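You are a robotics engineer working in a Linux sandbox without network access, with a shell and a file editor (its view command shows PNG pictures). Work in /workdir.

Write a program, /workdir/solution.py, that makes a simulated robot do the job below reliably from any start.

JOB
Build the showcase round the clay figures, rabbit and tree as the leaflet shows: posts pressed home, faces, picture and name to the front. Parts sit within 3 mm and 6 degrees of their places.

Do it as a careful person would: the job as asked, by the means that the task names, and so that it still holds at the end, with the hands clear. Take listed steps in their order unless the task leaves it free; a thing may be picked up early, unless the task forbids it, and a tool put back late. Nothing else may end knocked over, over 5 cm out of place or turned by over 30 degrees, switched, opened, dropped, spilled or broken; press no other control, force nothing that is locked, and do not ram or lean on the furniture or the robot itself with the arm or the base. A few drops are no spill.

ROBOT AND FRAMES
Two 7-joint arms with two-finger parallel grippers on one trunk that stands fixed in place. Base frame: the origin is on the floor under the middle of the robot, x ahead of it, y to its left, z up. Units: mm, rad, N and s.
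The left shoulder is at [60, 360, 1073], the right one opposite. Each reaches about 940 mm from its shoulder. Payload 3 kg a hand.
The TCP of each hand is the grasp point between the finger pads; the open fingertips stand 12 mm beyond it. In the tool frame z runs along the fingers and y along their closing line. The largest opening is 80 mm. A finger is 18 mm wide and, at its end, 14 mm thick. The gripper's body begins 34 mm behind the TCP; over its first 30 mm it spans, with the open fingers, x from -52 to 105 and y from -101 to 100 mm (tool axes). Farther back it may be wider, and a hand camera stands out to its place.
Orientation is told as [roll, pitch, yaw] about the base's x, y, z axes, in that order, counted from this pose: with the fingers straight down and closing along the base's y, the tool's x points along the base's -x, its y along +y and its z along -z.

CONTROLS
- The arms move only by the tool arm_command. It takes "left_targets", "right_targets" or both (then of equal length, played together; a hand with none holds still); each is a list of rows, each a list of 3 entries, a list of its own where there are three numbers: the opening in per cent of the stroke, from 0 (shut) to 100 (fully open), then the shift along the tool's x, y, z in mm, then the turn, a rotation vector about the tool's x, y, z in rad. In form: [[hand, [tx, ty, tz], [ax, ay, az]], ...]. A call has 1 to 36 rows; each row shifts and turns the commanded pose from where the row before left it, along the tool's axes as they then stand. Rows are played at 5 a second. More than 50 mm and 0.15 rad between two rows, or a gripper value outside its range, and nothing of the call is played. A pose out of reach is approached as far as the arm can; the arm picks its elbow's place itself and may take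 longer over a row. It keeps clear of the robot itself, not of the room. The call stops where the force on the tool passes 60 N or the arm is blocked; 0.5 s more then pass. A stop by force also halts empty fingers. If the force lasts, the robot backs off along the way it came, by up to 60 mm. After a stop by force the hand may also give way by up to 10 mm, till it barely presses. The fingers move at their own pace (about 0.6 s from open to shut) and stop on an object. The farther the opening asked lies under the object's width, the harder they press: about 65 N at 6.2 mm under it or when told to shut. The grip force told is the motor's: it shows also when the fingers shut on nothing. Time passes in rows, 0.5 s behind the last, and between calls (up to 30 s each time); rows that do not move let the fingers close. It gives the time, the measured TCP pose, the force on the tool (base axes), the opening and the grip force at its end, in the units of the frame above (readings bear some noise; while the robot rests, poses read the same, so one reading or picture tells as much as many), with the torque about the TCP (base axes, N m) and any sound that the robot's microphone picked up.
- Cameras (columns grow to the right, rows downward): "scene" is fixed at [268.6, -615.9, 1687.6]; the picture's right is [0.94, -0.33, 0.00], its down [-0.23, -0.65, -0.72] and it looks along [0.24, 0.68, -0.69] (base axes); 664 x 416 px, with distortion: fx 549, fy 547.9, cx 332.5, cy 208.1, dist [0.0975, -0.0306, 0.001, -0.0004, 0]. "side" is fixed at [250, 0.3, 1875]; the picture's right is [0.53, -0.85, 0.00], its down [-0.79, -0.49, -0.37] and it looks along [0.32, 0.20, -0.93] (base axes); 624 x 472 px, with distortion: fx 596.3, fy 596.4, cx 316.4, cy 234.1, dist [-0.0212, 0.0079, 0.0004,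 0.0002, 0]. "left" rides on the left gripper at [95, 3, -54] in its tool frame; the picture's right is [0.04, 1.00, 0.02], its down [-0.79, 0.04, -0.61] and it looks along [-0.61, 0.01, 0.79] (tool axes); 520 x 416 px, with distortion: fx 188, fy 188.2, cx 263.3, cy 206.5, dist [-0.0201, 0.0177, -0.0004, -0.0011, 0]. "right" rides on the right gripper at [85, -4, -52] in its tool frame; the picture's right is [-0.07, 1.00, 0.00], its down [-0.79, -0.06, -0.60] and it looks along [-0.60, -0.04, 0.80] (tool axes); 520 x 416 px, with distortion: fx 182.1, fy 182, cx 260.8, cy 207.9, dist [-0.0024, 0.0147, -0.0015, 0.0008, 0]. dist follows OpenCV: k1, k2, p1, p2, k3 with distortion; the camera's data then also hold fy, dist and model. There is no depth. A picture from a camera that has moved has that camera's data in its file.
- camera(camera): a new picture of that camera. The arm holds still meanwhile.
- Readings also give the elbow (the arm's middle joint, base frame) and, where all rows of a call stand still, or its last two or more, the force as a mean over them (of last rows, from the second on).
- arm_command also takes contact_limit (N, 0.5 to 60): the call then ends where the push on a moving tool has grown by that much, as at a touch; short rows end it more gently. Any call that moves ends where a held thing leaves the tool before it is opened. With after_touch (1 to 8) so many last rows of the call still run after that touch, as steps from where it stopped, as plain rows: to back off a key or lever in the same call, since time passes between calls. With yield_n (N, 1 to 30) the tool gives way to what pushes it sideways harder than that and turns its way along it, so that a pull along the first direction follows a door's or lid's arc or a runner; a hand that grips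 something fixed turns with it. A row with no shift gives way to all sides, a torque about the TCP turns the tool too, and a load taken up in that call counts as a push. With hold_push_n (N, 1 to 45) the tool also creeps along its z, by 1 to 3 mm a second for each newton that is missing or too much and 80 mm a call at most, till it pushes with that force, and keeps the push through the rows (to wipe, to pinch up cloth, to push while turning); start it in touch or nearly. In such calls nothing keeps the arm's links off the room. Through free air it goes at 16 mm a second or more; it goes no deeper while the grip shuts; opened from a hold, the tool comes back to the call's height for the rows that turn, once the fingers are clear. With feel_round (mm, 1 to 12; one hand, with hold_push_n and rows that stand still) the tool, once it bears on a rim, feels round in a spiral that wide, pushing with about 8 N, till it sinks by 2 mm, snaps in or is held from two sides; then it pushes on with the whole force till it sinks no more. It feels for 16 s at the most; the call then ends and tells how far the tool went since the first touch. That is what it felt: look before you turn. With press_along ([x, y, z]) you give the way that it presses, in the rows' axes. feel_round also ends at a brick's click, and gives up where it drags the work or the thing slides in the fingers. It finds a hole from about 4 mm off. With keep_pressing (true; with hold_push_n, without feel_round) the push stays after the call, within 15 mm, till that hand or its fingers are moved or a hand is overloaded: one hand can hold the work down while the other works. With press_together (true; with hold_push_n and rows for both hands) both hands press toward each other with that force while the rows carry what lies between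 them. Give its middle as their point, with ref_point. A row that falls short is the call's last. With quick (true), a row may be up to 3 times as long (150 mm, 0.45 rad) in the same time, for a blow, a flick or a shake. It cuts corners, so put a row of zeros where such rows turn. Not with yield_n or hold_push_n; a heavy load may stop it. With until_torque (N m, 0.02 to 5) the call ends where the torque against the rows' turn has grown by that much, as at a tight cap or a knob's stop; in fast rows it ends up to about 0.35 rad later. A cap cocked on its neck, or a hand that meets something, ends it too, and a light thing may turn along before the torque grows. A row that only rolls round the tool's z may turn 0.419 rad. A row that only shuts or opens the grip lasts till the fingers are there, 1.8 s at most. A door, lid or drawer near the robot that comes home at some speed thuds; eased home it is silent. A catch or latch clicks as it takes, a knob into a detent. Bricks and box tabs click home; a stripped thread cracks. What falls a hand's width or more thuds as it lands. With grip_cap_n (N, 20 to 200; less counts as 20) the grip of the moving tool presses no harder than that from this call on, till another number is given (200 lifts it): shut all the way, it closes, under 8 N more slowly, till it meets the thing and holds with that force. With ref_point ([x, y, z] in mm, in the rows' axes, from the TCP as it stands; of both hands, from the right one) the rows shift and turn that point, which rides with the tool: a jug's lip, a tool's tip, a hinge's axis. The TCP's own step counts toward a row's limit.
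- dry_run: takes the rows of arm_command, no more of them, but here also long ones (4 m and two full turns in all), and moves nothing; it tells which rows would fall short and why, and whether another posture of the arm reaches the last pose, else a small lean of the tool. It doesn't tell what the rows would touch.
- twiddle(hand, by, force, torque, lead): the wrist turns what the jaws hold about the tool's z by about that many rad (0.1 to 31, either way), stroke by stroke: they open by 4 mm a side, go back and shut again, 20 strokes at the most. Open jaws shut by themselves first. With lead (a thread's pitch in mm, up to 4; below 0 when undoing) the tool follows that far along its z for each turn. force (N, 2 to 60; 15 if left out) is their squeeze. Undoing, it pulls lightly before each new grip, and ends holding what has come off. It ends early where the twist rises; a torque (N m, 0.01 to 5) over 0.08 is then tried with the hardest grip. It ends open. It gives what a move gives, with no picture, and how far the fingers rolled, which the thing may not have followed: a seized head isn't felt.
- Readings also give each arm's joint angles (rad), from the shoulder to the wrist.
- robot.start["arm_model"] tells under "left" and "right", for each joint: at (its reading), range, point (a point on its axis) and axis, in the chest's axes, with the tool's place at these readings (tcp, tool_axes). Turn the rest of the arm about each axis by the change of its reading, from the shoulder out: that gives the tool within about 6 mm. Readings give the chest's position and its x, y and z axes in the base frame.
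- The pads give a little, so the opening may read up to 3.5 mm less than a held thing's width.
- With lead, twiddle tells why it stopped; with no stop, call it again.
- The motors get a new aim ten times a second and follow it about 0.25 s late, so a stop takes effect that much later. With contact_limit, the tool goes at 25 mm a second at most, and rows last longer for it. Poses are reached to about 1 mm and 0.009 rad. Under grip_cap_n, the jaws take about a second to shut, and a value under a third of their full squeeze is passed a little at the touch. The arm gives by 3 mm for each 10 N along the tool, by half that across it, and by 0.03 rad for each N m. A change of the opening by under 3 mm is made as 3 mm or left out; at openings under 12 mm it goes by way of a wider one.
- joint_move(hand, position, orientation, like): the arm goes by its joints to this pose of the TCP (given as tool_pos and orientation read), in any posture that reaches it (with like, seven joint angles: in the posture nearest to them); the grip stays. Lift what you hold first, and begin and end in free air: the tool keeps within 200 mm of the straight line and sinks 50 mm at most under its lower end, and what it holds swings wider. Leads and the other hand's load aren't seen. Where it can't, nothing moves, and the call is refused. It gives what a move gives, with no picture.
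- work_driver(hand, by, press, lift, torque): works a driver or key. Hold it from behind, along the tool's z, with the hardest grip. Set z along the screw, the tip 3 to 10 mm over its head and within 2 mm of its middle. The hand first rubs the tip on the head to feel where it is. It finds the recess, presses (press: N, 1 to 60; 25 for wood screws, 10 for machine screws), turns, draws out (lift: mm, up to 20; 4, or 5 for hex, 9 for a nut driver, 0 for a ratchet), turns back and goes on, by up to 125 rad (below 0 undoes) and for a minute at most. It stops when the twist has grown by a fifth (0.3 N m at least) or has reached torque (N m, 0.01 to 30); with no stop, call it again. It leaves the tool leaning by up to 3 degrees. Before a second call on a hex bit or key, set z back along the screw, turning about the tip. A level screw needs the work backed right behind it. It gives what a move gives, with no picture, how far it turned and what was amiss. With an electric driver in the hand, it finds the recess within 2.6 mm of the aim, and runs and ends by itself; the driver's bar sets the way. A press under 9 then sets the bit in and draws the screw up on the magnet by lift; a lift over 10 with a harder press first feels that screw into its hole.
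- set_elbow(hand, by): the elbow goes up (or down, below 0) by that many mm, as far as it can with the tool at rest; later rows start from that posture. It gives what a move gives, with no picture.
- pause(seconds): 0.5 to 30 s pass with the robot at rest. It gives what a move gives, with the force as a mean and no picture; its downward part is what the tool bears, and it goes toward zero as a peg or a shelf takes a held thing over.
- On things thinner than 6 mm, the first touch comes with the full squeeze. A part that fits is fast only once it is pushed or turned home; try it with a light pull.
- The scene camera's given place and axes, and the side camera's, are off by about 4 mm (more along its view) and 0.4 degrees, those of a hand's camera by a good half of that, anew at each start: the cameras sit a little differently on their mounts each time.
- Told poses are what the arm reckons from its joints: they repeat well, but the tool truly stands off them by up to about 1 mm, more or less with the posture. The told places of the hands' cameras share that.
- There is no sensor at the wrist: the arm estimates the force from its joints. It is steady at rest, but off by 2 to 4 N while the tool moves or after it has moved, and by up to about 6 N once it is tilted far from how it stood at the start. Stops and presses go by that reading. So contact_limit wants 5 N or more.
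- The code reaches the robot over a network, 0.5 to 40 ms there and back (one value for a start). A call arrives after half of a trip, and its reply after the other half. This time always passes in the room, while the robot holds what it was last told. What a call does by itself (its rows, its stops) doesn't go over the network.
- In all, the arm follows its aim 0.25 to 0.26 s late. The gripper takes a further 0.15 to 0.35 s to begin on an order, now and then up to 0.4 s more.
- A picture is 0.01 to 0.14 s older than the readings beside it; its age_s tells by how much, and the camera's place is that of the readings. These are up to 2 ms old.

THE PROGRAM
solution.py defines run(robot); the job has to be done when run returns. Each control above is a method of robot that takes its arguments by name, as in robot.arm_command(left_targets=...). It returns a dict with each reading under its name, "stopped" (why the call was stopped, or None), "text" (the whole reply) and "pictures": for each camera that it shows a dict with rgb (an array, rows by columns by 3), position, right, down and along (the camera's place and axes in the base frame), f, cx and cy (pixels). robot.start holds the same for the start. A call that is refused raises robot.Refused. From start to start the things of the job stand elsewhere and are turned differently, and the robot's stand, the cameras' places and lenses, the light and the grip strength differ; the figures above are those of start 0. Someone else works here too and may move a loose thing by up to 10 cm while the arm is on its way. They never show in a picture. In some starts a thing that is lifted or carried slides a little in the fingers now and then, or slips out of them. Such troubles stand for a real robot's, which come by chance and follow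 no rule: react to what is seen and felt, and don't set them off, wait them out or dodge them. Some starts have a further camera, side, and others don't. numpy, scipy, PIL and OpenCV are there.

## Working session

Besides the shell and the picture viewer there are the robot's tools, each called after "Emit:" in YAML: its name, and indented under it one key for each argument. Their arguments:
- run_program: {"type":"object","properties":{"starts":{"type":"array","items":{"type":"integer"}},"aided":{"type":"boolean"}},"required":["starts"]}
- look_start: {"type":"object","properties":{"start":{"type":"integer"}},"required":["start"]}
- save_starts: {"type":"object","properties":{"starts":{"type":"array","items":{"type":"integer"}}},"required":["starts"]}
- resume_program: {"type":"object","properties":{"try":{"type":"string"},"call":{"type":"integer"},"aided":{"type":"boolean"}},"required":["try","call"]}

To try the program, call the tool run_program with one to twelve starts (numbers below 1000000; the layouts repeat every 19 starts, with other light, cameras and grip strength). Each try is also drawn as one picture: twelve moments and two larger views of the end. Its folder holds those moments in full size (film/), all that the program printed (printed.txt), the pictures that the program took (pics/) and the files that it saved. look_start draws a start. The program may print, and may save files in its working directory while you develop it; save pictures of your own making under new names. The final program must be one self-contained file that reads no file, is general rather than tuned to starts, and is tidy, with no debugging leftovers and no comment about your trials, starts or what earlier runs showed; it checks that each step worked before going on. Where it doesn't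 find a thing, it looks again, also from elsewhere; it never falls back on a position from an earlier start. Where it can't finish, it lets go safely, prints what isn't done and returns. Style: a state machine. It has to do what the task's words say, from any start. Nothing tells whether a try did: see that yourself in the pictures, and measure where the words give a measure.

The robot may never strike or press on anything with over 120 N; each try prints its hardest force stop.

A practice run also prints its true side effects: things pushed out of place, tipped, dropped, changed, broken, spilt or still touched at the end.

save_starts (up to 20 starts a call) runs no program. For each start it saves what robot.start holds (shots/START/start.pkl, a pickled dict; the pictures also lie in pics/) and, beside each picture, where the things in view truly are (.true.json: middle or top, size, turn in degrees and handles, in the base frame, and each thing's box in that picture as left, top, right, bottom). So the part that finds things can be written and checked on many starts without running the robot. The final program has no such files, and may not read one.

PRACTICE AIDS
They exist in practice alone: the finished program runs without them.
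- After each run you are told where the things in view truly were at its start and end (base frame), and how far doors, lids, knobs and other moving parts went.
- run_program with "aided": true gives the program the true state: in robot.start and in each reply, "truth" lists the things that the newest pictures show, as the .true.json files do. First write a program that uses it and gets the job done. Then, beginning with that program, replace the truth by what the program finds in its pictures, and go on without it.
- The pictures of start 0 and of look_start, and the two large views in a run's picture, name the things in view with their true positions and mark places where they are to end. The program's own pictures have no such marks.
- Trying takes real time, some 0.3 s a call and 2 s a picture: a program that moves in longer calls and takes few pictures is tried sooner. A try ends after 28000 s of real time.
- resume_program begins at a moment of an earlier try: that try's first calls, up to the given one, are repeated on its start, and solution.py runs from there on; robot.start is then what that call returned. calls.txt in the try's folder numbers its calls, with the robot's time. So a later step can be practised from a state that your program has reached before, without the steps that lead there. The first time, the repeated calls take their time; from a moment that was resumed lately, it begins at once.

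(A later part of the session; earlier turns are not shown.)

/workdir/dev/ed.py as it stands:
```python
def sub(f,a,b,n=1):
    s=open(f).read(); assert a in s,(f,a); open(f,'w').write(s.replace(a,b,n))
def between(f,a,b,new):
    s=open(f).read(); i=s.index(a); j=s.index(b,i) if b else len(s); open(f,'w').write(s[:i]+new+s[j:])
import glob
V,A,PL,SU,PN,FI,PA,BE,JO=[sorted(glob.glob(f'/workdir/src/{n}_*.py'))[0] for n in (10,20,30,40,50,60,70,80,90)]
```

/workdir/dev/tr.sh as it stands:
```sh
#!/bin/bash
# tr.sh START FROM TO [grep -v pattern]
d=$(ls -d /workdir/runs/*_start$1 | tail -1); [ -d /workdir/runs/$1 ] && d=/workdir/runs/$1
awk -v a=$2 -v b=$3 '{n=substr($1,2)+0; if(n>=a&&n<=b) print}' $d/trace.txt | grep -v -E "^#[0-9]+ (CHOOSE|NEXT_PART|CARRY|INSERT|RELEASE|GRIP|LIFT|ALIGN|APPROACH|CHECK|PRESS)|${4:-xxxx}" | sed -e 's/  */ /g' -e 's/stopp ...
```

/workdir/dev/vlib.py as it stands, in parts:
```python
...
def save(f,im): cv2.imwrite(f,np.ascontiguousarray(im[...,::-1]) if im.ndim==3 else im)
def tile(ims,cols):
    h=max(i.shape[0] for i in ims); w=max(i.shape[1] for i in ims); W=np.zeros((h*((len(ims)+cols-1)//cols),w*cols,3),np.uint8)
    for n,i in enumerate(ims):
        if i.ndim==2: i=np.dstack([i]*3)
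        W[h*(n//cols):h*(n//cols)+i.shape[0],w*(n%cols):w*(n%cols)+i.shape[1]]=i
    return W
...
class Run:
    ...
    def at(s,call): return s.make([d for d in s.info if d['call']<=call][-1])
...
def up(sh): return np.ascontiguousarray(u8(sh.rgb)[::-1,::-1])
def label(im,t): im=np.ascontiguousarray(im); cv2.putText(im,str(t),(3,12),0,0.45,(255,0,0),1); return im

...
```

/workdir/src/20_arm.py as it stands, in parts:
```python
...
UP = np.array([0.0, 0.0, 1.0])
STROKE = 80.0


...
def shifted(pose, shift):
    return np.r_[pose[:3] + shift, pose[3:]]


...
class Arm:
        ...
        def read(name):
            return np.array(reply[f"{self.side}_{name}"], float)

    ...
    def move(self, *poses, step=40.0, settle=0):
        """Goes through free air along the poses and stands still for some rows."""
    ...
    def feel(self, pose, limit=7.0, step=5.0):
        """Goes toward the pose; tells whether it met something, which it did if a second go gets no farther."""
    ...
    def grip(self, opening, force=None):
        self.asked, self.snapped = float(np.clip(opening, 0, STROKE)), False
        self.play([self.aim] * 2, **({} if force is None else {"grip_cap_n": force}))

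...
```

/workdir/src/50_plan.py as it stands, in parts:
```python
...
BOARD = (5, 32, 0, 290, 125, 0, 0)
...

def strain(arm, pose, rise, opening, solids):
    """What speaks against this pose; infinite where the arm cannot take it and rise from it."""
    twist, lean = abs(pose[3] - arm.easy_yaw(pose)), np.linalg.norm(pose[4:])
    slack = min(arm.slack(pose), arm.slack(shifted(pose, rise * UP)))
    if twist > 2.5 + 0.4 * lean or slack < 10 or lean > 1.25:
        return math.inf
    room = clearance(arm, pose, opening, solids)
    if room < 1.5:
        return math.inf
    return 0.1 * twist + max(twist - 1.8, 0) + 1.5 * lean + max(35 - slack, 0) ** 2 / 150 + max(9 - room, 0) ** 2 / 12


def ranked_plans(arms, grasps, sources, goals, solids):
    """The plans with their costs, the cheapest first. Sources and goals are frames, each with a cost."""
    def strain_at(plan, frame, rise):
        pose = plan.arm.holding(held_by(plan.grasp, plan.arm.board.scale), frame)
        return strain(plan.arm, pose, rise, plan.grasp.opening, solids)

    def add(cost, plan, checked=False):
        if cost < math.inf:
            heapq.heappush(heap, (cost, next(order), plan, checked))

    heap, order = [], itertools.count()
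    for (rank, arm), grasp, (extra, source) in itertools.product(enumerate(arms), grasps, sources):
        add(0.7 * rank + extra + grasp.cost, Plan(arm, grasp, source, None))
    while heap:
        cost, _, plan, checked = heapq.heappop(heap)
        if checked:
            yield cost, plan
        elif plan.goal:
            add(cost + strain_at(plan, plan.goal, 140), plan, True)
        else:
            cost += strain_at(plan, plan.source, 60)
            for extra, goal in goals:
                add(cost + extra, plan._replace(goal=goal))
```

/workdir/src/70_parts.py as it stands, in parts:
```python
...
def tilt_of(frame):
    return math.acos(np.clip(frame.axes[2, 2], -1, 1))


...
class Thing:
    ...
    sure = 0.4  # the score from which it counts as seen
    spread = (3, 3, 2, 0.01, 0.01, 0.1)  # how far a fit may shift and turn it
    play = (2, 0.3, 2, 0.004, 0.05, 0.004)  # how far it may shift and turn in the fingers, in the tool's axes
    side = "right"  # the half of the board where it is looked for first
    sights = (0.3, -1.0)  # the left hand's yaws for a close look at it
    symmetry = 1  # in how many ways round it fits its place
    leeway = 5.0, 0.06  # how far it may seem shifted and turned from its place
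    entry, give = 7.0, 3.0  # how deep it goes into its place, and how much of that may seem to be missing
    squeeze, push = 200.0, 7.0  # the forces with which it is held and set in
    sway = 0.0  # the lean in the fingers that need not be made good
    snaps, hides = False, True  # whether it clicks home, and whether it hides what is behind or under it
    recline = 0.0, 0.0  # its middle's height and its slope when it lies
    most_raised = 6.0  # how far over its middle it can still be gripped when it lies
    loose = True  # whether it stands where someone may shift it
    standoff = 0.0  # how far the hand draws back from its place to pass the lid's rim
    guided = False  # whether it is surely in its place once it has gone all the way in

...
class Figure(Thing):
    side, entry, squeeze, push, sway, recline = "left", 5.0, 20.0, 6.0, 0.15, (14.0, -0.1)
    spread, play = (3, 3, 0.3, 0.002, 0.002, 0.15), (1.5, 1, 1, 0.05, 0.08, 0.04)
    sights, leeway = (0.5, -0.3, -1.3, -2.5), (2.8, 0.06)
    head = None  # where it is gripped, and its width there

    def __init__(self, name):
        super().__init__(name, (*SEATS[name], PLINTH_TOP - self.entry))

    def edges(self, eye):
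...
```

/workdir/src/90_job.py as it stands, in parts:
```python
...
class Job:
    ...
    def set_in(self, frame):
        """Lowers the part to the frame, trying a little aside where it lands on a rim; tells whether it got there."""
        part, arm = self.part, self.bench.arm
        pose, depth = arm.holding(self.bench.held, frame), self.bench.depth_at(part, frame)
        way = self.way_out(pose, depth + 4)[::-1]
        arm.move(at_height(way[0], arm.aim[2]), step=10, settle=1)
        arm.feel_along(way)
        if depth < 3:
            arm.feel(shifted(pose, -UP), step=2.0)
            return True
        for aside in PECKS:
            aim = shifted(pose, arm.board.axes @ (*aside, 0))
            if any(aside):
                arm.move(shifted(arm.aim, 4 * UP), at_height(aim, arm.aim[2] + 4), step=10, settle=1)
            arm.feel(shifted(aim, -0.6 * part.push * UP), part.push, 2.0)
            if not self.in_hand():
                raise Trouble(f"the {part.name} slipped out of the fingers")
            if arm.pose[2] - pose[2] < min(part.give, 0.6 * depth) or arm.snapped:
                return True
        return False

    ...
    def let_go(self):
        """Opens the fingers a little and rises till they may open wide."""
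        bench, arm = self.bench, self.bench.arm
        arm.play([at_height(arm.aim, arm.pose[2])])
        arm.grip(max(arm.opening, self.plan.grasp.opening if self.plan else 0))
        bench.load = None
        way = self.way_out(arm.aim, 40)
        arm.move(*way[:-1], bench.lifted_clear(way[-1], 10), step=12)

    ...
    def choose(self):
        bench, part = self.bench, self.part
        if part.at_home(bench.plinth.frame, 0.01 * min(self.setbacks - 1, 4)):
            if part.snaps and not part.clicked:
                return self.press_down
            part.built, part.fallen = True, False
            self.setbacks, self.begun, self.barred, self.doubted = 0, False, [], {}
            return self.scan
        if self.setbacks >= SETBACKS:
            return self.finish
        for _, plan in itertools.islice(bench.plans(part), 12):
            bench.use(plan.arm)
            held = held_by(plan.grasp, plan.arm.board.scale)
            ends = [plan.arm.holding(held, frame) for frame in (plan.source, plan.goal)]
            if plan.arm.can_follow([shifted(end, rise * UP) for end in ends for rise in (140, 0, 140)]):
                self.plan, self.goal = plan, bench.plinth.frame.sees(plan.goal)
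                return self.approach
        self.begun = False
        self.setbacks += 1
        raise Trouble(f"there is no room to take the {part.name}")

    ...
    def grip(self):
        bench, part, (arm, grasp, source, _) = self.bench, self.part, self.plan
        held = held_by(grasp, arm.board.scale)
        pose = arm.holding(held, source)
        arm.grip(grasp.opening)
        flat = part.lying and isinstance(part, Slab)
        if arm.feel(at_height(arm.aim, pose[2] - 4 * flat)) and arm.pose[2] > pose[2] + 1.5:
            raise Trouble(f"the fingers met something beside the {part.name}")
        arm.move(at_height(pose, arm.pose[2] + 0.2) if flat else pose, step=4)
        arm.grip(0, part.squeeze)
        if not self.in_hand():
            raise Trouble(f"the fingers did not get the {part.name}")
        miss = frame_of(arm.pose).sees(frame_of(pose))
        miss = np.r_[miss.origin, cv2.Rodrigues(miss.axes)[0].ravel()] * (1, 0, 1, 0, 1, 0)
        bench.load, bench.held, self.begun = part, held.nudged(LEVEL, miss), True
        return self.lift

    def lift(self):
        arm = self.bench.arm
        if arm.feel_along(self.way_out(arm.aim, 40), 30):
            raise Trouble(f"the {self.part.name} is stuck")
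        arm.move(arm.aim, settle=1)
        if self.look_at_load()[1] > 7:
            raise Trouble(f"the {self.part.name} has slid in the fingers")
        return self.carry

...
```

Emit:
run_program:
  starts: [342,343,351,357,353,354]
  aided: true

```text
start 342: the program ran to its end; ended at 1655 s after 757 calls; force stops 0; side effects: show girl0 was dropped, not set down; picture: runs/020_start342/film.png
truly, at the start (base frame, mm): pink clay figure middle [745.0, 222.0, 792.0], turned 80.0 degrees; purple clay figure middle [509.0, 313.0, 792.0], turned -126.0 degrees; green clay tree middle [503.0, 264.0, 795.0], turned 67.0 degrees; white clay rabbit middle [472.0, 389.0, 777.0], turned 164.0 degrees; painted blue backdrop middle [648.0, 360.0, 805.0], turned -77.0 degrees; wide clear pane middle [693.0, 370.0, 805.0], turned -77.0 degrees; narrow clear pane middle [604.0, 349.0, 805.0], turned -77.0 degrees; narrow clear pane middle [560.0, 338.0, 805.0], turned -77.0 degrees; showcase lid middle [606.0, -62.0, 775.0], turned -159.0 degrees; gold name plate middle [725.0, -38.0, 768.0], turned 103.0 degrees; grooved corner post middle [768.0, 45.0, 816.0], turned 6.0 degrees; grooved corner post middle [778.0, 0.0, 816.0], turned -82.0 degrees; grooved corner post middle [789.0, -46.0, 816.0], turned 103.0 degrees; grooved corner post middle [800.0, -91.0, 816.0], turned 103.0 degrees; apple doll arm middle [621.0, 588.0, 760.0], turned -77.0 degrees; red hat flower middle [702.0, 559.0, 757.0], turned -77.0 degrees
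truly, at the end (base frame, mm): pink clay figure middle [766.0, 262.0, 754.0], turned 179.0 degrees; purple clay figure middle [609.0, 146.0, 810.0], turned -77.0 degrees; green clay tree middle [648.0, 110.0, 812.0], turned 98.0 degrees; white clay rabbit middle [603.0, 98.0, 795.0], turned -77.0 degrees; painted blue backdrop middle [666.0, 158.0, 824.0], turned -77.0 degrees; wide clear pane middle [567.0, 137.0, 824.0], turned -77.0 degrees; narrow clear pane middle [599.0, 222.0, 824.0], turned 13.0 degrees; narrow clear pane middle [633.0, 73.0, 824.0], turned 13.0 degrees; showcase lid middle [616.0, 148.0, 888.0], turned 103.0 degrees; gold name plate middle [545.0, 132.0, 780.0], turned -77.0 degrees; grooved corner post middle [550.0, 210.0, 824.0], turned 13.0 degrees; grooved corner post middle [584.0, 62.0, 824.0], turned 13.0 degrees; grooved corner post middle [682.0, 85.0, 824.0], turned -167.0 degrees; grooved corner post middle [648.0, 233.0, 824.0], turned 103.0 degrees; apple doll arm middle [621.0, 588.0, 760.0], turned -77.0 degrees; pink doll bodice middle [615.0, 662.0, 764.0], turned -77.0 degrees
SKIP pink figure
The showcase is built.
cpu 290 calls 757 shots 232

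start 343: the program ran to its end; ended at 2778 s after 1049 calls; force stops 0; side effects: show girl1 was dropped, not set down; picture: runs/020_start343/film.png
truly, at the start (base frame, mm): pink clay figure middle [496.0, 311.0, 801.0], turned -147.0 degrees; purple clay figure middle [506.0, 270.0, 801.0], turned 77.0 degrees; green clay tree middle [474.0, 208.0, 804.0], turned 118.0 degrees; white clay rabbit middle [689.0, 122.0, 786.0], turned -72.0 degrees; painted blue backdrop middle [695.0, 261.0, 814.0], turned -95.0 degrees; wide clear pane middle [649.0, 265.0, 814.0], turned -95.0 degrees; narrow clear pane middle [603.0, 269.0, 814.0], turned -95.0 degrees; narrow clear pane middle [557.0, 272.0, 814.0], turned -95.0 degrees; showcase lid middle [467.0, -132.0, 784.0], turned 54.0 degrees; gold name plate middle [597.0, -142.0, 777.0], turned 85.0 degrees; grooved corner post middle [665.0, -75.0, 825.0], turned -100.0 degrees; grooved corner post middle [661.0, -122.0, 825.0], turned 85.0 degrees; grooved corner post middle [657.0, -169.0, 825.0], turned 173.0 degrees; grooved corner post middle [653.0, -216.0, 825.0], turned 0.0 degrees; oblong showcase plinth middle [538.0, 74.0, 772.0], turned -95.0 degrees; apple doll arm middle [685.0, 475.0, 770.0], turned -95.0 degrees
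truly, at the end (base frame, mm): pink clay figure middle [544.0, 116.0, 819.0], turned -95.0 degrees; purple clay figure middle [450.0, 294.0, 770.0], turned 51.0 degrees; green clay tree middle [543.0, -59.0, 778.0], turned -160.0 degrees; white clay rabbit middle [522.0, 29.0, 804.0], turned -94.0 degrees; painted blue backdrop middle [696.0, 261.0, 814.0], turned -95.0 degrees; wide clear pane middle [650.0, 265.0, 814.0], turned -95.0 degrees; narrow clear pane middle [604.0, 269.0, 814.0], turned -95.0 degrees; narrow clear pane middle [558.0, 272.0, 814.0], turned -95.0 degrees; showcase lid middle [466.0, -132.0, 784.0], turned 54.0 degrees; gold name plate middle [565.0, -162.0, 763.0], turned 89.0 degrees; grooved corner post middle [708.0, -80.0, 810.0], turned -95.0 degrees; grooved corner post middle [578.0, 49.0, 791.0], turned 8.0 degrees; grooved corner post middle [504.0, 153.0, 833.0], turned 175.0 degrees; grooved corner post middle [606.0, 145.0, 833.0], turned -5.0 degrees; pink doll bodice middle [704.0, 552.0, 774.0], turned -95.0 degrees; folded teal t-shirt middle [596.0, -693.0, 779.0], turned -93.0 degrees
SKIP tree
SKIP purple figure
SKIP post
SKIP post
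SKIP name plate
The showcase is built.
cpu 1012 calls 1049 shots 364

start 351: the program ran to its end; ended at 1950 s after 844 calls; force stops 0; side effects: show post2 was dropped, not set down; picture: runs/020_start351/film.png
truly, at the start (base frame, mm): pink clay figure middle [445.0, 333.0, 788.0], turned 170.0 degrees; purple clay figure middle [451.0, 404.0, 788.0], turned 81.0 degrees; green clay tree middle [483.0, 294.0, 790.0], turned 68.0 degrees; white clay rabbit middle [646.0, 299.0, 774.0], turned 21.0 degrees; painted blue backdrop middle [639.0, 390.0, 799.0], turned -77.0 degrees; wide clear pane middle [598.0, 381.0, 799.0], turned -77.0 degrees; narrow clear pane middle [558.0, 371.0, 799.0], turned -77.0 degrees; narrow clear pane middle [517.0, 362.0, 799.0], turned -77.0 degrees; showcase lid middle [573.0, -10.0, 772.0], turned 10.0 degrees; gold name plate middle [666.0, 17.0, 766.0], turned 103.0 degrees; grooved corner post middle [706.0, 92.0, 809.0], turned 103.0 degrees; grooved corner post middle [715.0, 51.0, 809.0], turned 103.0 degrees; grooved corner post middle [725.0, 10.0, 809.0], turned 111.0 degrees; grooved corner post middle [734.0, -32.0, 809.0], turned 103.0 degrees; apple doll arm middle [571.0, 617.0, 761.0], turned -77.0 degrees; red hat flower middle [656.0, 586.0, 757.0], turned -77.0 degrees
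truly, at the end (base frame, mm): pink clay figure middle [550.0, 225.0, 803.0], turned -77.0 degrees; purple clay figure middle [435.0, 158.0, 753.0], turned 15.0 degrees; green clay tree middle [594.0, 154.0, 805.0], turned 79.0 degrees; white clay rabbit middle [553.0, 144.0, 790.0], turned -78.0 degrees; painted blue backdrop middle [640.0, 390.0, 799.0], turned -77.0 degrees; wide clear pane middle [600.0, 381.0, 799.0], turned -77.0 degrees; narrow clear pane middle [559.0, 371.0, 799.0], turned -77.0 degrees; narrow clear pane middle [519.0, 362.0, 799.0], turned -77.0 degrees; showcase lid middle [577.0, -13.0, 772.0], turned 11.0 degrees; gold name plate middle [658.0, 17.0, 765.0], turned 102.0 degrees; grooved corner post middle [626.0, 131.0, 817.0], turned 103.0 degrees; grooved corner post middle [536.0, 111.0, 817.0], turned 103.0 degrees; grooved corner post middle [645.0, 105.0, 758.0], turned 11.0 degrees; grooved corner post middle [505.0, 246.0, 817.0], turned -167.0 degrees; red hat flower middle [656.0, 586.0, 757.0], turned -77.0 degrees; yellow doll collar middle [647.0, 648.0, 755.0], turned -77.0 degrees
SKIP purple figure
SKIP post
SKIP name plate
The showcase is built.
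cpu 470 calls 844 shots 269

start 357: the program ran to its end; ended at 3467 s after 1340 calls; force stops 0; side effects: none; picture: runs/020_start357/film.png
truly, at the start (base frame, mm): pink clay figure middle [508.0, 121.0, 785.0], turned 100.0 degrees; purple clay figure middle [675.0, -19.0, 785.0], turned 125.0 degrees; green clay tree middle [519.0, 51.0, 787.0], turned -171.0 degrees; white clay rabbit middle [519.0, 181.0, 770.0], turned 150.0 degrees; painted blue backdrop middle [713.0, 92.0, 798.0], turned -93.0 degrees; wide clear pane middle [667.0, 94.0, 798.0], turned -93.0 degrees; narrow clear pane middle [621.0, 97.0, 798.0], turned -93.0 degrees; narrow clear pane middle [575.0, 99.0, 798.0], turned -93.0 degrees; showcase lid middle [533.0, -305.0, 768.0], turned -80.0 degrees; gold name plate middle [627.0, -314.0, 761.0], turned 87.0 degrees; grooved corner post middle [692.0, -245.0, 809.0], turned -91.0 degrees; grooved corner post middle [689.0, -292.0, 809.0], turned -1.0 degrees; grooved corner post middle [687.0, -339.0, 809.0], turned 87.0 degrees; grooved corner post middle [684.0, -386.0, 809.0], turned 87.0 degrees; oblong showcase plinth middle [561.0, -100.0, 756.0], turned -93.0 degrees; showcase work board middle [592.0, -107.0, 747.0], turned -93.0 degrees
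truly, at the end (base frame, mm): pink clay figure middle [734.0, -59.0, 754.0], turned 146.0 degrees; purple clay figure middle [752.0, -126.0, 746.0], turned -180.0 degrees; green clay tree middle [765.0, 31.0, 749.0], turned -38.0 degrees; white clay rabbit middle [665.0, -140.0, 755.0], turned -151.0 degrees; painted blue backdrop middle [719.0, 152.0, 798.0], turned -92.0 degrees; wide clear pane middle [669.0, 159.0, 798.0], turned -93.0 degrees; narrow clear pane middle [626.0, 144.0, 798.0], turned -93.0 degrees; narrow clear pane middle [583.0, 125.0, 798.0], turned -93.0 degrees; showcase lid middle [565.0, -282.0, 769.0], turned -93.0 degrees; gold name plate middle [638.0, -287.0, 761.0], turned 87.0 degrees; grooved corner post middle [707.0, -171.0, 762.0], turned 87.0 degrees; grooved corner post middle [528.0, -157.0, 817.0], turned 0.0 degrees; grooved corner post middle [631.0, -344.0, 759.0], turned -52.0 degrees; grooved corner post middle [692.0, -46.0, 753.0], turned 73.0 degrees; teal t-shirt middle [712.0, -604.0, 754.0], its own corners (two of the hem, then the upper outer ends) [[660.0, -624.0, 735.0], [716.0, -598.0, 734.0], [741.0, -667.0, 733.0], [674.0, -487.0, 734.0]], the middle of its top edge [759.0, -571.0, 734.0], 22% lying open; round doll plinth middle [765.0, 500.0, 792.0], turned -93.0 degrees
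SKIP tree
SKIP post
SKIP post
SKIP post
SKIP name plate
The showcase is built.
cpu 1264 calls 1340 shots 444

start 353: the program ran to its end; ended at 1213 s after 600 calls; force stops 0; side effects: none; picture: runs/020_start353/film.png
truly, at the start (base frame, mm): pink clay figure middle [829.0, 0.0, 786.0], turned 97.0 degrees; purple clay figure middle [719.0, 171.0, 786.0], turned 73.0 degrees; green clay tree middle [674.0, 76.0, 788.0], turned 172.0 degrees; white clay rabbit middle [700.0, 129.0, 772.0], turned -112.0 degrees; painted blue backdrop middle [831.0, 102.0, 797.0], turned -102.0 degrees; wide clear pane middle [877.0, 92.0, 797.0], turned -102.0 degrees; narrow clear pane middle [793.0, 110.0, 797.0], turned -102.0 degrees; narrow clear pane middle [751.0, 119.0, 797.0], turned -102.0 degrees; showcase lid middle [635.0, -245.0, 769.0], turned 86.0 degrees; gold name plate middle [739.0, -270.0, 763.0], turned 78.0 degrees; grooved corner post middle [809.0, -216.0, 808.0], turned 78.0 degrees; grooved corner post middle [800.0, -259.0, 808.0], turned 78.0 degrees; grooved corner post middle [790.0, -302.0, 808.0], turned 78.0 degrees; grooved corner post middle [781.0, -345.0, 808.0], turned 78.0 degrees; oblong showcase plinth middle [710.0, -63.0, 758.0], turned -102.0 degrees; showcase work board middle [737.0, -74.0, 750.0], turned -102.0 degrees
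truly, at the end (base frame, mm): pink clay figure middle [721.0, -24.0, 802.0], turned -103.0 degrees; purple clay figure middle [712.0, -64.0, 802.0], turned -103.0 degrees; green clay tree middle [731.0, -111.0, 804.0], turned 174.0 degrees; white clay rabbit middle [689.0, -102.0, 788.0], turned -103.0 degrees; painted blue backdrop middle [766.0, -75.0, 816.0], turned -102.0 degrees; wide clear pane middle [673.0, -56.0, 816.0], turned -102.0 degrees; narrow clear pane middle [703.0, -136.0, 816.0], turned -12.0 degrees; narrow clear pane middle [735.0, 4.0, 816.0], turned -12.0 degrees; showcase lid middle [720.0, -65.0, 876.0], turned 78.0 degrees; gold name plate middle [726.0, -300.0, 750.0], turned -14.0 degrees; grooved corner post middle [688.0, 15.0, 816.0], turned 78.0 degrees; grooved corner post middle [657.0, -125.0, 816.0], turned 78.0 degrees; grooved corner post middle [781.0, -5.0, 816.0], turned 78.0 degrees; grooved corner post middle [751.0, -146.0, 816.0], turned 77.0 degrees; teal t-shirt middle [778.0, -584.0, 758.0], its own corners (two of the hem, then the upper outer ends) [[724.0, -596.0, 739.0], [783.0, -579.0, 738.0], [797.0, -651.0, 737.0], [759.0, -462.0, 738.0]], the middle of its top edge [830.0, -559.0, 738.0], 22% lying open; folded teal t-shirt middle [667.0, -831.0, 767.0], turned -101.0 degrees
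SKIP name plate
The showcase is built.
cpu 159 calls 600 shots 185

start 354: the program ran to its end; ended at 1366 s after 576 calls; force stops 0; side effects: none; picture: runs/020_start354/film.png
truly, at the start (base frame, mm): pink clay figure middle [821.0, -93.0, 793.0], turned -5.0 degrees; purple clay figure middle [691.0, 47.0, 793.0], turned 172.0 degrees; green clay tree middle [676.0, -13.0, 796.0], turned 155.0 degrees; white clay rabbit middle [672.0, 94.0, 779.0], turned -109.0 degrees; painted blue backdrop middle [822.0, 24.0, 805.0], turned -100.0 degrees; wide clear pane middle [864.0, 17.0, 805.0], turned -100.0 degrees; narrow clear pane middle [779.0, 32.0, 805.0], turned -100.0 degrees; narrow clear pane middle [737.0, 40.0, 805.0], turned -100.0 degrees; showcase lid middle [625.0, -343.0, 777.0], turned -80.0 degrees; gold name plate middle [736.0, -347.0, 771.0], turned 80.0 degrees; grooved corner post middle [805.0, -292.0, 816.0], turned -102.0 degrees; grooved corner post middle [797.0, -335.0, 816.0], turned 80.0 degrees; grooved corner post middle [789.0, -378.0, 816.0], turned 80.0 degrees; grooved corner post middle [781.0, -421.0, 816.0], turned 80.0 degrees; oblong showcase plinth middle [701.0, -142.0, 766.0], turned -100.0 degrees
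truly, at the end (base frame, mm): pink clay figure middle [716.0, -105.0, 810.0], turned -102.0 degrees; purple clay figure middle [708.0, -144.0, 810.0], turned -100.0 degrees; green clay tree middle [709.0, -185.0, 801.0], turned 130.0 degrees; white clay rabbit middle [679.0, -179.0, 798.0], turned -98.0 degrees; painted blue backdrop middle [762.0, -156.0, 823.0], turned -101.0 degrees; wide clear pane middle [670.0, -137.0, 823.0], turned -101.0 degrees; narrow clear pane middle [702.0, -216.0, 823.0], turned -11.0 degrees; narrow clear pane middle [729.0, -76.0, 823.0], turned -11.0 degrees; showcase lid middle [717.0, -146.0, 884.0], turned -101.0 degrees; gold name plate middle [765.0, -355.0, 758.0], turned 79.0 degrees; grooved corner post middle [684.0, -67.0, 823.0], turned -101.0 degrees; grooved corner post middle [655.0, -207.0, 823.0], turned 78.0 degrees; grooved corner post middle [748.0, -226.0, 823.0], turned 78.0 degrees; grooved corner post middle [777.0, -86.0, 823.0], turned 169.0 degrees; teal t-shirt middle [784.0, -661.0, 766.0], its own corners (two of the hem, then the upper outer ends) [[731.0, -675.0, 747.0], [789.0, -656.0, 746.0], [805.0, -727.0, 745.0], [762.0, -540.0, 746.0]], the middle of its top edge [835.0, -635.0, 746.0], 22% lying open; folded teal t-shirt middle [681.0, -911.0, 775.0], turned -99.0 degrees
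SKIP name plate
The showcase is built.
cpu 328 calls 576 shots 178
```

```bash
cd /workdir; python dev/moves.py 354 353 | cut -c1-200; for s in 354 353 342 351; do echo == $s; grep -E 'DROP|!!' runs/020_start$s/trace.txt | grep -v -E 'dropped|cpu|built' | sed -e 's/Setback: //; s/  */ /g; s/!! //; s/there is no room to take/NOROOM/; s/the //g' | cut -c1-70 | tr '\n' ';'; echo; done
```

```text
354 green clay tree #322-332 [45. 31. 59.] -> [42.  6. 58.] yaw 152.0 144.0 tilt 40 | backdrop align ['align', 'insert', 'release', 'choose', 'scan']
354 pink clay figure #399-408 [-43.   1.  57.] -> [-42.   8.  57.] yaw -101.0 -102.0 tilt 0 | wide pane inspect ['choose', 'approach', 'grip', 'lift']
354 purple clay figure #399-408 [ 0.  2. 57.] -> [ 0.  7. 57.] yaw -99.0 -100.0 tilt 0 | wide pane inspect ['choose', 'approach', 'grip', 'lift']
354 green clay tree #399-408 [42.  6. 58.] -> [41. 16. 48.] yaw 144.0 130.0 tilt 64 | wide pane inspect ['choose', 'approach', 'grip', 'lift']
354 white clay rabbit #399-408 [ 45. -14.  42.] -> [ 42. -16.  44.] yaw -99.0 -98.0 tilt 19 | wide pane inspect ['choose', 'approach', 'grip', 'lift']
354 painted blue backdrop #399-408 [ 1. 60. 71.] -> [ 2. 65. 71.] yaw -100.0 -102.0 tilt 0 | wide pane inspect ['choose', 'approach', 'grip', 'lift']
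354 oblong showcase plinth #393-410 [ 0. -0. 11.] -> [ 0.  6. 11.] yaw -100.0 -102.0 tilt 0 | narrow pane scan ['inspect', 'choose', 'approach', 'grip', 'lift', 'carry', 'align']
354 showcase work board #393-410 [ 4. 30.  2.] -> [ 5. 37.  2.] yaw -100.0 -102.0 tilt 0 | narrow pane scan ['inspect', 'choose', 'approach', 'grip', 'lift', 'carry', 'align']
354 471 heard thud carry
353 495 heard thud carry
== 354
#472 DROP name plate [207.76 62.75 141.56] thud;#492 NOROOM name plate;#511 NOROOM name plate;#530 NOROOM name plate;#549 NOROOM name plate;#568 NOROOM name plate;#575 SKIP name plate;
== 353
#496 DROP name plate [210.57 12.14 144.47] thud;#516 NOROOM name plate;#535 NOROOM name plate;#554 NOROOM name plate;#573 NOROOM name plate;#592 NOROOM name plate;#599 SKIP name plate;
== 342
#72 rabbit was not found;#168 DROP pink figure [-41.13 143.27 181.54] thud;#188 NOROOM pink figure;#246 NOROOM pink figure;#265 NOROOM pink figure;#284 NOROOM pink figure;#303 NOROOM pink figure;#322 NOROOM pink figure;#329 SKIP pink figure;#349 DROP post [ 97.99 103.54 217.98] thud;#621 DROP lid [166.15 -34.58 180.64] thud;#684 DROP name plate [209.6 24.41 141.24] thud;
== 351
#47 DROP tree [-59.21 -16.29 181.71] thud;#192 DROP purple figure [-182.82 -40.49 191.98] None;#226 left arm did not get there (it fell short);#278 NOROOM purple figure;#323 NOROOM purple figure;#342 NOROOM purple figure;#349 SKIP purple figure;#368 DROP post [ 31.38 20.82 239.43] thud;#492 post was not found;#512 NOROOM post;#531 NOROOM post;#550 NOROOM post;#569 NOROOM post;#576 SKIP post;#598 DROP name plate [205.63 74.66 192.28] thud;#624 fingers met something beside name plate;#653 name plate has slid in fingers;#682 fingers met something beside name plate;#706 fingers met something beside name plate;#735 name plate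 has slid in fingers;#764 fingers met something beside name plate;#788 fingers met something beside name plate;#812 fingers met something beside name plate;#836 fingers met something beside name plate;#843 SKIP name plate;
```

```bash
cd /workdir && dev/tr.sh 354 305 330; dev/tr.sh 354 398 420; echo; dev/tr.sh 353 320 450 "opening|held|search|measure|SCAN|play 7.0 h10" | grep -A4 -E "plan.*pitch (-0.[3-9]|0.[3-9])|wide"; dev/tr.sh 342 60 90 | head -12
```

```text
#305 search backdrop s0.62 (-195.7 88.3 4.1) y0.1 t5.4 cpu 0.6 | true (-194.8 94.1 2.2) y0 t5
#305 INSPECT backdrop t=602
#311 measure backdrop 3 s0.66 (-195.7 89.4 3.3) y0.0 t5.1 d1.4 front 1.58 blue 0.55 | true (-194.8 94.1 2.2) y0 t5
#313 plan right (np.float64(50.0), 0, 90) yaw 90 pitch 0.45 goal (0.0 59.8 28.0) y0.1 t0.0 room [8.24 4.21] slack [ 27. 129.] twist [0.18 0.38]
#318 opening 2.9 of 3.0 force 24
#321 held backdrop s0.00 shift [-0. 0. 0.] turn [0. 0. 0.] (-196.0 90.3 44.7) y-0.4 t0.1 | true (-195.8 89.9 44.4) y-1 t0
#321 opening 2.9 of 3.0 force 23
#322 opening 2.9 of 3.0 force 24
#323 held backdrop s0.00 shift [-0. 0. 0.] turn [0. 0. 0.] (0.9 60.9 155.3) y0.0 t0.2 | true (1.0 60.8 154.9) y0 t0
#323 measure plinth 1 s0.72 (0.2 -0.4 0.1) y-0.2 t0.0 d0.2 | true (0.5 -0.3 0.3) y0 t0
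#325 play 7.0 h99.51 [ 50.31 59.23 221.71] F [-0.6 2.1 0.1] g 2.9 
#327 play 7.0 h-5.49 [ 51.38 59.3 111.24] F [ 1.3 0.3 -0.1] g 2.9 
#330 SCAN 
#400 measure wide pane 3 s0.39 (-195.7 135.1 3.1) y0.1 t4.9 d0.2 blue 0.00 | true (-194.5 139.1 2.2) y0 t5
#401 plan left (np.float64(0.0), 0, 90) yaw -90 pitch 0.30 goal (0.5 -40.2 22.0) y-0.1 t0.0 room [74.11 10.11] slack [19. 52.] twist [-0.62 -0.28]
#406 opening 8.1 of 3.0 force 23
#409 held wide pane s0.00 shift [0. 0. 0.] turn [0. 0. 0.] (-196.4 165.4 51.7) y0.2 t24.1 | LIES t25 err [-0.8 1.6 1.5]
#409 opening 2.3 of 3.0 force 23
#410 opening 2.3 of 3.0 force 23
#411 held wide pane s0.00 shift [ 0. -0. -0.] turn [0. 0. 0.] (0.6 -40.5 149.9) y-0.2 t0.2 | true (2.4 -41.2 146.5) y0 t1
#411 measure plinth 1 s0.50 (0.7 5.5 0.1) y-1.1 t0.0 d5.5 | true (1.3 5.8 0.0) y-2 t0
#413 play 7.0 h99.48 [ 1.01 -35.23 218.52] F [-0.9 1.8 1.6] g 2.3 
#415 play 7.0 h1.88 [ 1.21 -34.65 115.69] F [-1.8 2.1 0.5] g 2.6 stop 17
#416 play 7.0 h1.88 [ 1.18 -34.44 115.69] F [-2. 1.7 0.2] g 2.6 stop 4 
#419 SCAN 

#339 plan left (np.float64(-50.0), 0, 90) yaw 90 pitch -0.75 goal (-0.2 60.2 22.0) y0.1 t0.0 room [3.87 4.81] slack [32. 18.] twist [2.3 2.65]
#351 play 7.0 h99.55 [-49.73 59.72 216.42] F [ 3.4 1.6 -0.1] g 2.8 
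#353 play 7.0 h0.85 [-50.27 60.34 113.02] F [ 1.6 1.8 -0.6] g 2.8 stop 16
#354 play 7.0 h0.85 [-50.29 60.44 113.02] F [ 3.3 0.7 -0.5] g 2.8 stop 4 
#361 INSPECT narrow pane t=702
--
#397 plan left (np.float64(-12.5), 0, 90) yaw -90 pitch 0.30 goal (74.9 10.5 22.0) y90.1 t0.0 room [39.34 16.7 ] slack [40. 55.] twist [-0.68 1.24]
#409 play 7.0 h99.10 [ 75.14 -3.3 215.61] F [-0.3 0.6 -0.5] g 2.8 
#411 play 7.0 h0.20 [ 75.82 -3.39 112.01] F [2.2 0.1 6.4] g 2.8 
#418 INSPECT wide pane t=817
#425 plan left (np.float64(0.0), 0, 90) yaw -90 pitch 0.00 goal (0.4 -40.1 22.0) y0.2 t0.0 room [60.27 10.9 ] slack [27. 67.] twist [-0.68 -0.4 ]
#437 play 7.0 h99.50 [ 0.58 -40.02 215.92] F [0.3 0. 0. ] g 2.8 
#439 play 7.0 h-0.40 [ 1.29 -39.77 111.26] F [2.4 1.9 1.5] g 2.8 stop 17
#440 play 7.0 h-0.50 [ 1.35 -39.55 111.16] F [1.8 2.5 1.4] g 2.8 stop 3 
#60 measure plinth 2 s0.77 (-0.3 0.1 0.1) y-0.0 t0.0 d0.2 | true (-0.3 -0.3 0.4) y-0 t0
#60 measure tree 2 s0.60 (43.7 32.6 17.1) y28.5 t0.0 d0.5 | true (43.2 33.0 17.1) y175 t0
#60 SCAN 
#64 measure rabbit 2 s0.58 (-262.9 -70.2 -0.0) y-120.2 t0.0 d0.1 | true (-263.8 -70.4 0.4) y-119 t0
#64 measure pink figure 2 s0.65 (-40.3 154.4 -0.0) y152.6 t0.0 d0.3 | true (-40.7 153.6 0.3) y157 t0
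#64 measure purple figure 2 s0.49 (-182.3 -51.5 0.0) y-49.4 t0.0 d0.1 | true (-182.3 -52.3 0.4) y-49 t0
#64 INSPECT rabbit t=124
#72 measure rabbit 4 s-0.63 (-279.6 -80.6 -0.0) y-21.1 t0.0 d19.9 | true (-233.6 -32.9 0.4) y-112 t0
#72 search rabbit s0.00 None cpu 0.0
#72 !! Setback: the rabbit was not found
#72 RECOVER 
#75 REVIEW 
```

```bash
cd /workdir && python - <<'EOF'
exec(open('/workdir/dev/vlib.py').read())
A=Run(354)
ims=[label(up(s),s.call) for s in [A.at(311),A.at(320),A.at(322),A.at(399),A.at(408),A.at(410)]]
save('v/a.png',tile(ims,3))
EOF
```

```text
(no output)
```

View /workdir/v/a.png

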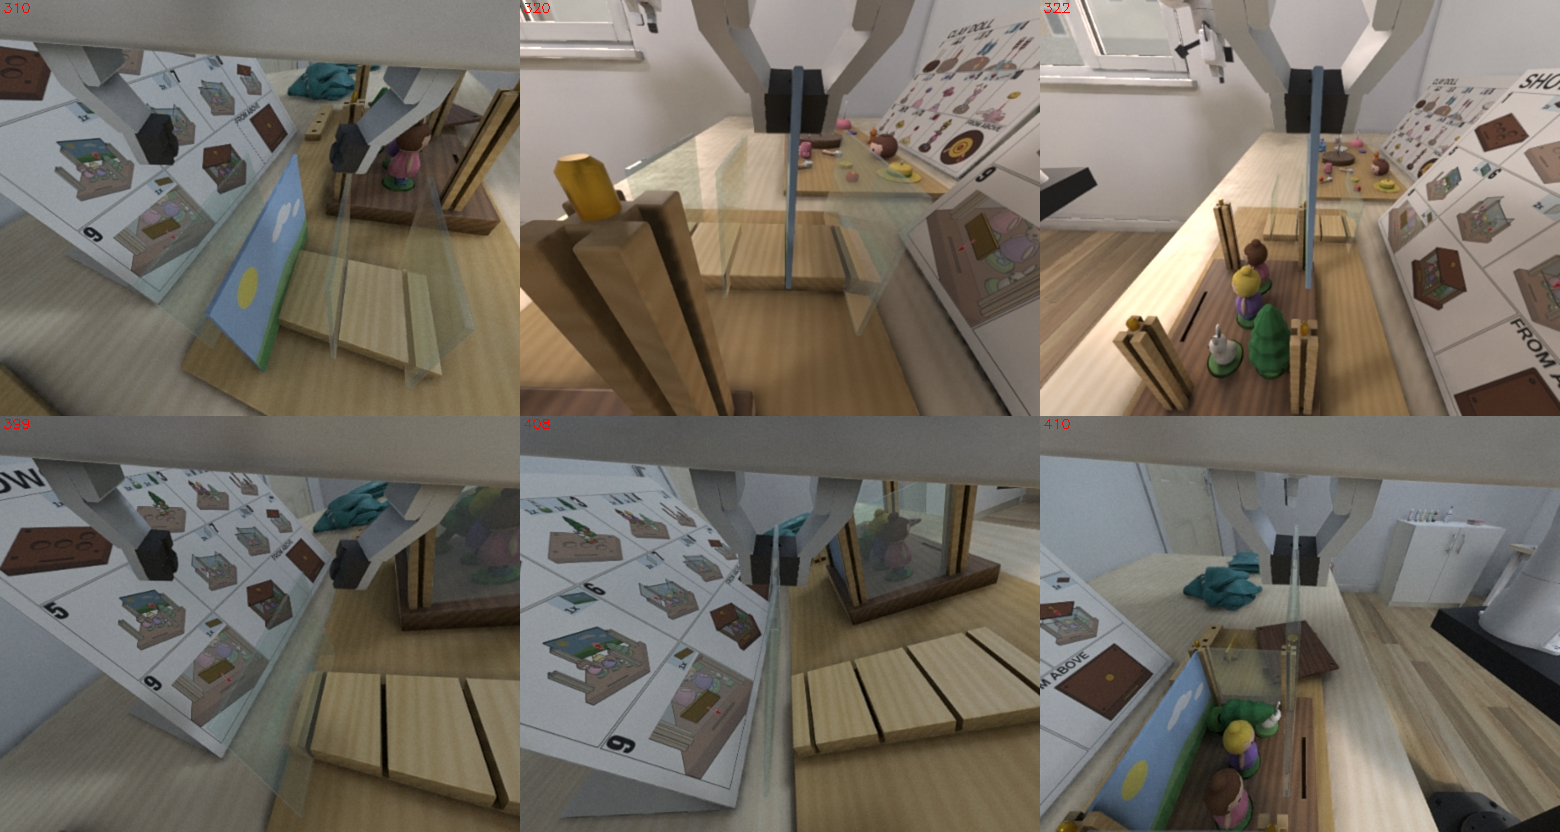

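```bash
cd /workdir
python - <<'EOF'
exec(open('/workdir/dev/ed.py').read())
sub(JO,'arm.feel(shifted(aim, -0.6 * part.push * UP), part.push, 2.0)','arm.feel(shifted(aim, -0.6 * part.push * UP * (not part.guided)), part.push, 2.0)')
sub(JO,'arm.grip(max(arm.opening, self.plan.grasp.opening if self.plan else 0))','arm.grip(max(arm.opening, self.plan.grasp.width + RELEASE if self.plan else 0))')
sub(JO,'        arm.grip(0, part.squeeze)\n','        arm.grip(0, GENTLE if part.guided and tilt_of(source) > 0.1 else part.squeeze)\n')
sub(JO,'        arm.move(arm.aim, settle=1)\n','        arm.grip(0, self.part.squeeze)\n')
sub(A,'STROKE = 80.0\n','STROKE, RELEASE = 80.0, 10.0  # the widest opening, and by how much the fingers open to let go\nGENTLE, FIRM = 20.0, 200.0  # caps on the grip force\n')
sub(PA,'squeeze, push = 200.0, 7.0','squeeze, push = FIRM, 7.0'); sub(PA,'"left", 5.0, 20.0, 6.0','"left", 5.0, GENTLE, 6.0')
sub(PN,'def strain_at(plan, frame, rise):','def strain_at(plan, frame, rise, opening):'); sub(PN,'rise, plan.grasp.opening, solids)','rise, opening, solids)')
sub(PN,'plan.goal, 140)','plan.goal, 140, plan.grasp.width + RELEASE)'); sub(PN,'plan.source, 60)','plan.source, 60, plan.grasp.opening)')
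exec(open('/workdir/dev/vlib.py').read())
ims=[]
for n,c in ((354,486),(353,510),(351,612),(342,182),(351,272),(351,506)):
    ims.append(label(up(Run(n).at(c)),f'{n}:{c}'))
save('v/a.png',tile(ims,3))
EOF
X="plinth|REVIEW|SCAN|RECOVER|INSPECT"; dev/tr.sh 354 473 492 "$X"; dev/tr.sh 353 497 516 "$X"; dev/tr.sh 351 599 682 "$X"; dev/tr.sh 342 169 246 "$X|rabbit|tree|purple"
```

```text
#473 !! Setback: the right arm did not get there (dropped name plate)
#484 search name plate s0.38 (207.8 103.2 0.3) y177.8 t0.1 cpu 6.6 | LIES t90 err [-2.7 0.4 10.4]
#484 search name plate lying s0.49 (208.9 92.1 2.4) y2.4 t71.9 cpu 6.5 | LIES t90 err [-1.8 -0.7 3.9]
#492 fallen name plate 4 s0.46 (208.2 93.2 2.3) y-1.1 t80.0 d1.3 front -0.16 | LIES t90 err [-0.2 -0.6 2.1]
#492 !! Setback: there is no room to take the name plate
#497 !! Setback: the right arm did not get there (dropped name plate)
#508 search name plate s0.33 (91.5 -91.2 0.1) y-0.3 t0.0 cpu 6.4 | LIES t90 err [-119.8 169.4 10. ]
#508 search name plate lying s0.56 (250.2 67.3 4.1) y87.8 t85.8 cpu 6.8 | LIES t90 err [-0.4 1.3 2.4]
#516 fallen name plate 4 s0.60 (251.1 67.3 4.8) y87.4 t91.9 d1.0 front 0.48 | LIES t90 err [-0.4 0.5 1.7]
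#516 !! Setback: there is no room to take the name plate
#599 !! Setback: the left arm did not get there (dropped name plate)
#611 search name plate s0.58 (204.0 58.8 8.2) y5.3 t0.0 cpu 6.1 | LIES t90 err [4. 3. 3.1]
#611 search name plate lying s0.72 (206.4 39.1 21.1) y6.3 t77.9 cpu 6.2 | LIES t90 err [-2.1 0.5 5.4]
#619 fallen name plate 4 s0.73 (209.2 41.9 20.6) y8.5 t92.2 d3.7 front -0.16 | LIES t90 err [ 1.1 -0.8 2.1]
#620 plan right [ 0. -3. 16.51] yaw 180 pitch -1.20 goal (215.0 -45.0 10.0) y0.0 t0.0 room [7.61 4.71] slack [163. 271.] twist [-0.98 1.98]
#623 play 7.0 [207.41 51.76 29.75] F [0.6 0.7 1.2] g 68.9 stop 8 
#624 play 7.0 [207.31 51.79 29.53] F [0.9 1.3 0.9] g 69.1 stop 3 
#624 !! Setback: the fingers met something beside the name plate
#635 search name plate s0.60 (202.8 58.4 8.1) y6.7 t0.0 cpu 7.4 | LIES t90 err [3.4 2.9 2.9]
#635 search name plate lying s0.72 (206.2 37.8 22.8) y7.8 t78.3 cpu 6.8 | LIES t90 err [-3.4 -0.3 7. ]
#643 fallen name plate 4 s0.72 (208.6 41.7 20.4) y9.5 t90.9 d4.8 front -0.16 | LIES t90 err [ 0.7 -1.2 2.1]
#644 plan right [ 0. -3. 16.51] yaw 180 pitch -1.20 goal (215.0 -45.0 10.0) y0.0 t0.0 room [6.87 4.71] slack [166. 271.] twist [-0.97 1.98]
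#647 play 7.0 [207.68 51.92 24.75] F [2. 1.4 0.9] g 69.1 stop 9 
#648 play 7.0 [207.62 52.16 24.54] F [1.7 1.4 0.9] g 69.1 stop 4 
#650 opening 54.3 of 55.2 force 29
#653 held name plate s0.54 shift [ 3.38 -0.68 8.49] turn [-0. 11.31 0. ] (204.3 65.5 49.7) y-170.5 t77.8 | LIES t90 err [-2.6 -1.7 -1.2]
#653 !! Setback: the name plate has slid in the fingers
#657 play 7.0 h10.78 [207.33 50. 39.31] F [1.4 0.9 0.2] g 54.3 
#658 play 7.0 h5.18 [207.38 50.66 33.23] F [1.6 1.9 0.8] g 54.3 
#669 search name plate s0.67 (201.9 62.2 8.1) y-2.0 t0.0 cpu 6.3 | LIES t68 err [-3.3 1.5 7. ]
#669 search name plate lying s0.75 (203.0 50.1 23.0) y-1.6 t108.2 cpu 6.7 | LIES t68 err [-2.8 0.2 5. ]
#677 fallen name plate 4 s0.76 (205.7 52.7 18.2) y0.6 t106.8 d5.6 front -0.16 | LIES t68 err [ 0. -1. 0.8]
#678 plan right [ 0. -3. 16.51] yaw 180 pitch -1.20 goal (215.0 -45.0 10.0) y0.0 t0.0 room [4.4 4.71] slack [113. 271.] twist [-1.11 1.98]
#681 play 7.0 [205.59 62.67 27.14] F [ 1.6 1.6 -0.1] g 69.1 stop 8 
#682 play 7.0 [205.73 62.3 26.82] F [ 2. 1.5 -0.1] g 69.1 stop 4 
#682 !! Setback: the fingers met something beside the name plate
#169 !! Setback: the left arm did not get there (dropped pink figure)
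#180 search pink figure s0.09 (-65.8 -15.1 22.0) y163.7 t0.0 cpu 0.8 | LIES t92 err [-193. -55. 60.4]
#180 search pink figure lying s0.57 (-37.2 167.5 4.6) y-93.4 t92.8 cpu 10.2 | LIES t92 err [-0.6 -0.2 0.3]
#188 fallen pink figure 4 s0.67 (-36.9 168.3 3.3) y-106.1 t91.6 d1.7 | LIES t92 err [-0.2 -0.2 -0.2]
#188 !! Setback: there is no room to take the pink figure
#199 search pink figure s0.09 (-64.9 -17.2 22.0) y148.1 t0.0 cpu 1.0 | LIES t92 err [-194.8 -56.4 60.4]
#199 search pink figure lying s0.58 (-37.1 167.7 4.2) y-94.0 t92.9 cpu 11.0 | LIES t92 err [-0.3 -0.2 -0.1]
#208 plan left (0, 0.5, 61) yaw 255 pitch 0.00 goal (-0.3 1.7 17.0) y0.0 t0.0 room [ 9.19 10.12] slack [351. 220.] twist [-1.56 -0.44]
#214 opening 26.5 of 26.8 force 18
#217 opening 26.5 of 26.8 force 18
#218 opening 26.5 of 26.8 force 18
#221 play 7.0 h9.06 [-1.34 1.6 86.31] F [-0.6 0.5 1.4] g 26.5 
#222 play 6.0 h0.46 [-1.03 2.03 77.82] F [-2. 1. 0.6] g 26.5 stop 8 
#223 play 6.0 h0.46 [-1.01 2.13 77.82] F [-1.6 0.1 0.4] g 26.5 stop 4 
#238 search pink figure s0.13 (-78.6 -15.3 22.0) y161.6 t0.0 cpu 0.9 | LIES t92 err [-196.2 -42.4 60.4]
#238 search pink figure lying s0.57 (-36.5 169.4 2.0) y-94.0 t92.5 cpu 10.1 | LIES t92 err [ 1.3 -0.3 -2.1]
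#246 fallen pink figure 4 s0.67 (-36.7 168.4 3.4) y-104.9 t91.8 d1.8 | LIES t92 err [ 0.1 -0.3 -0.2]
#246 !! Setback: there is no room to take the pink figure
```

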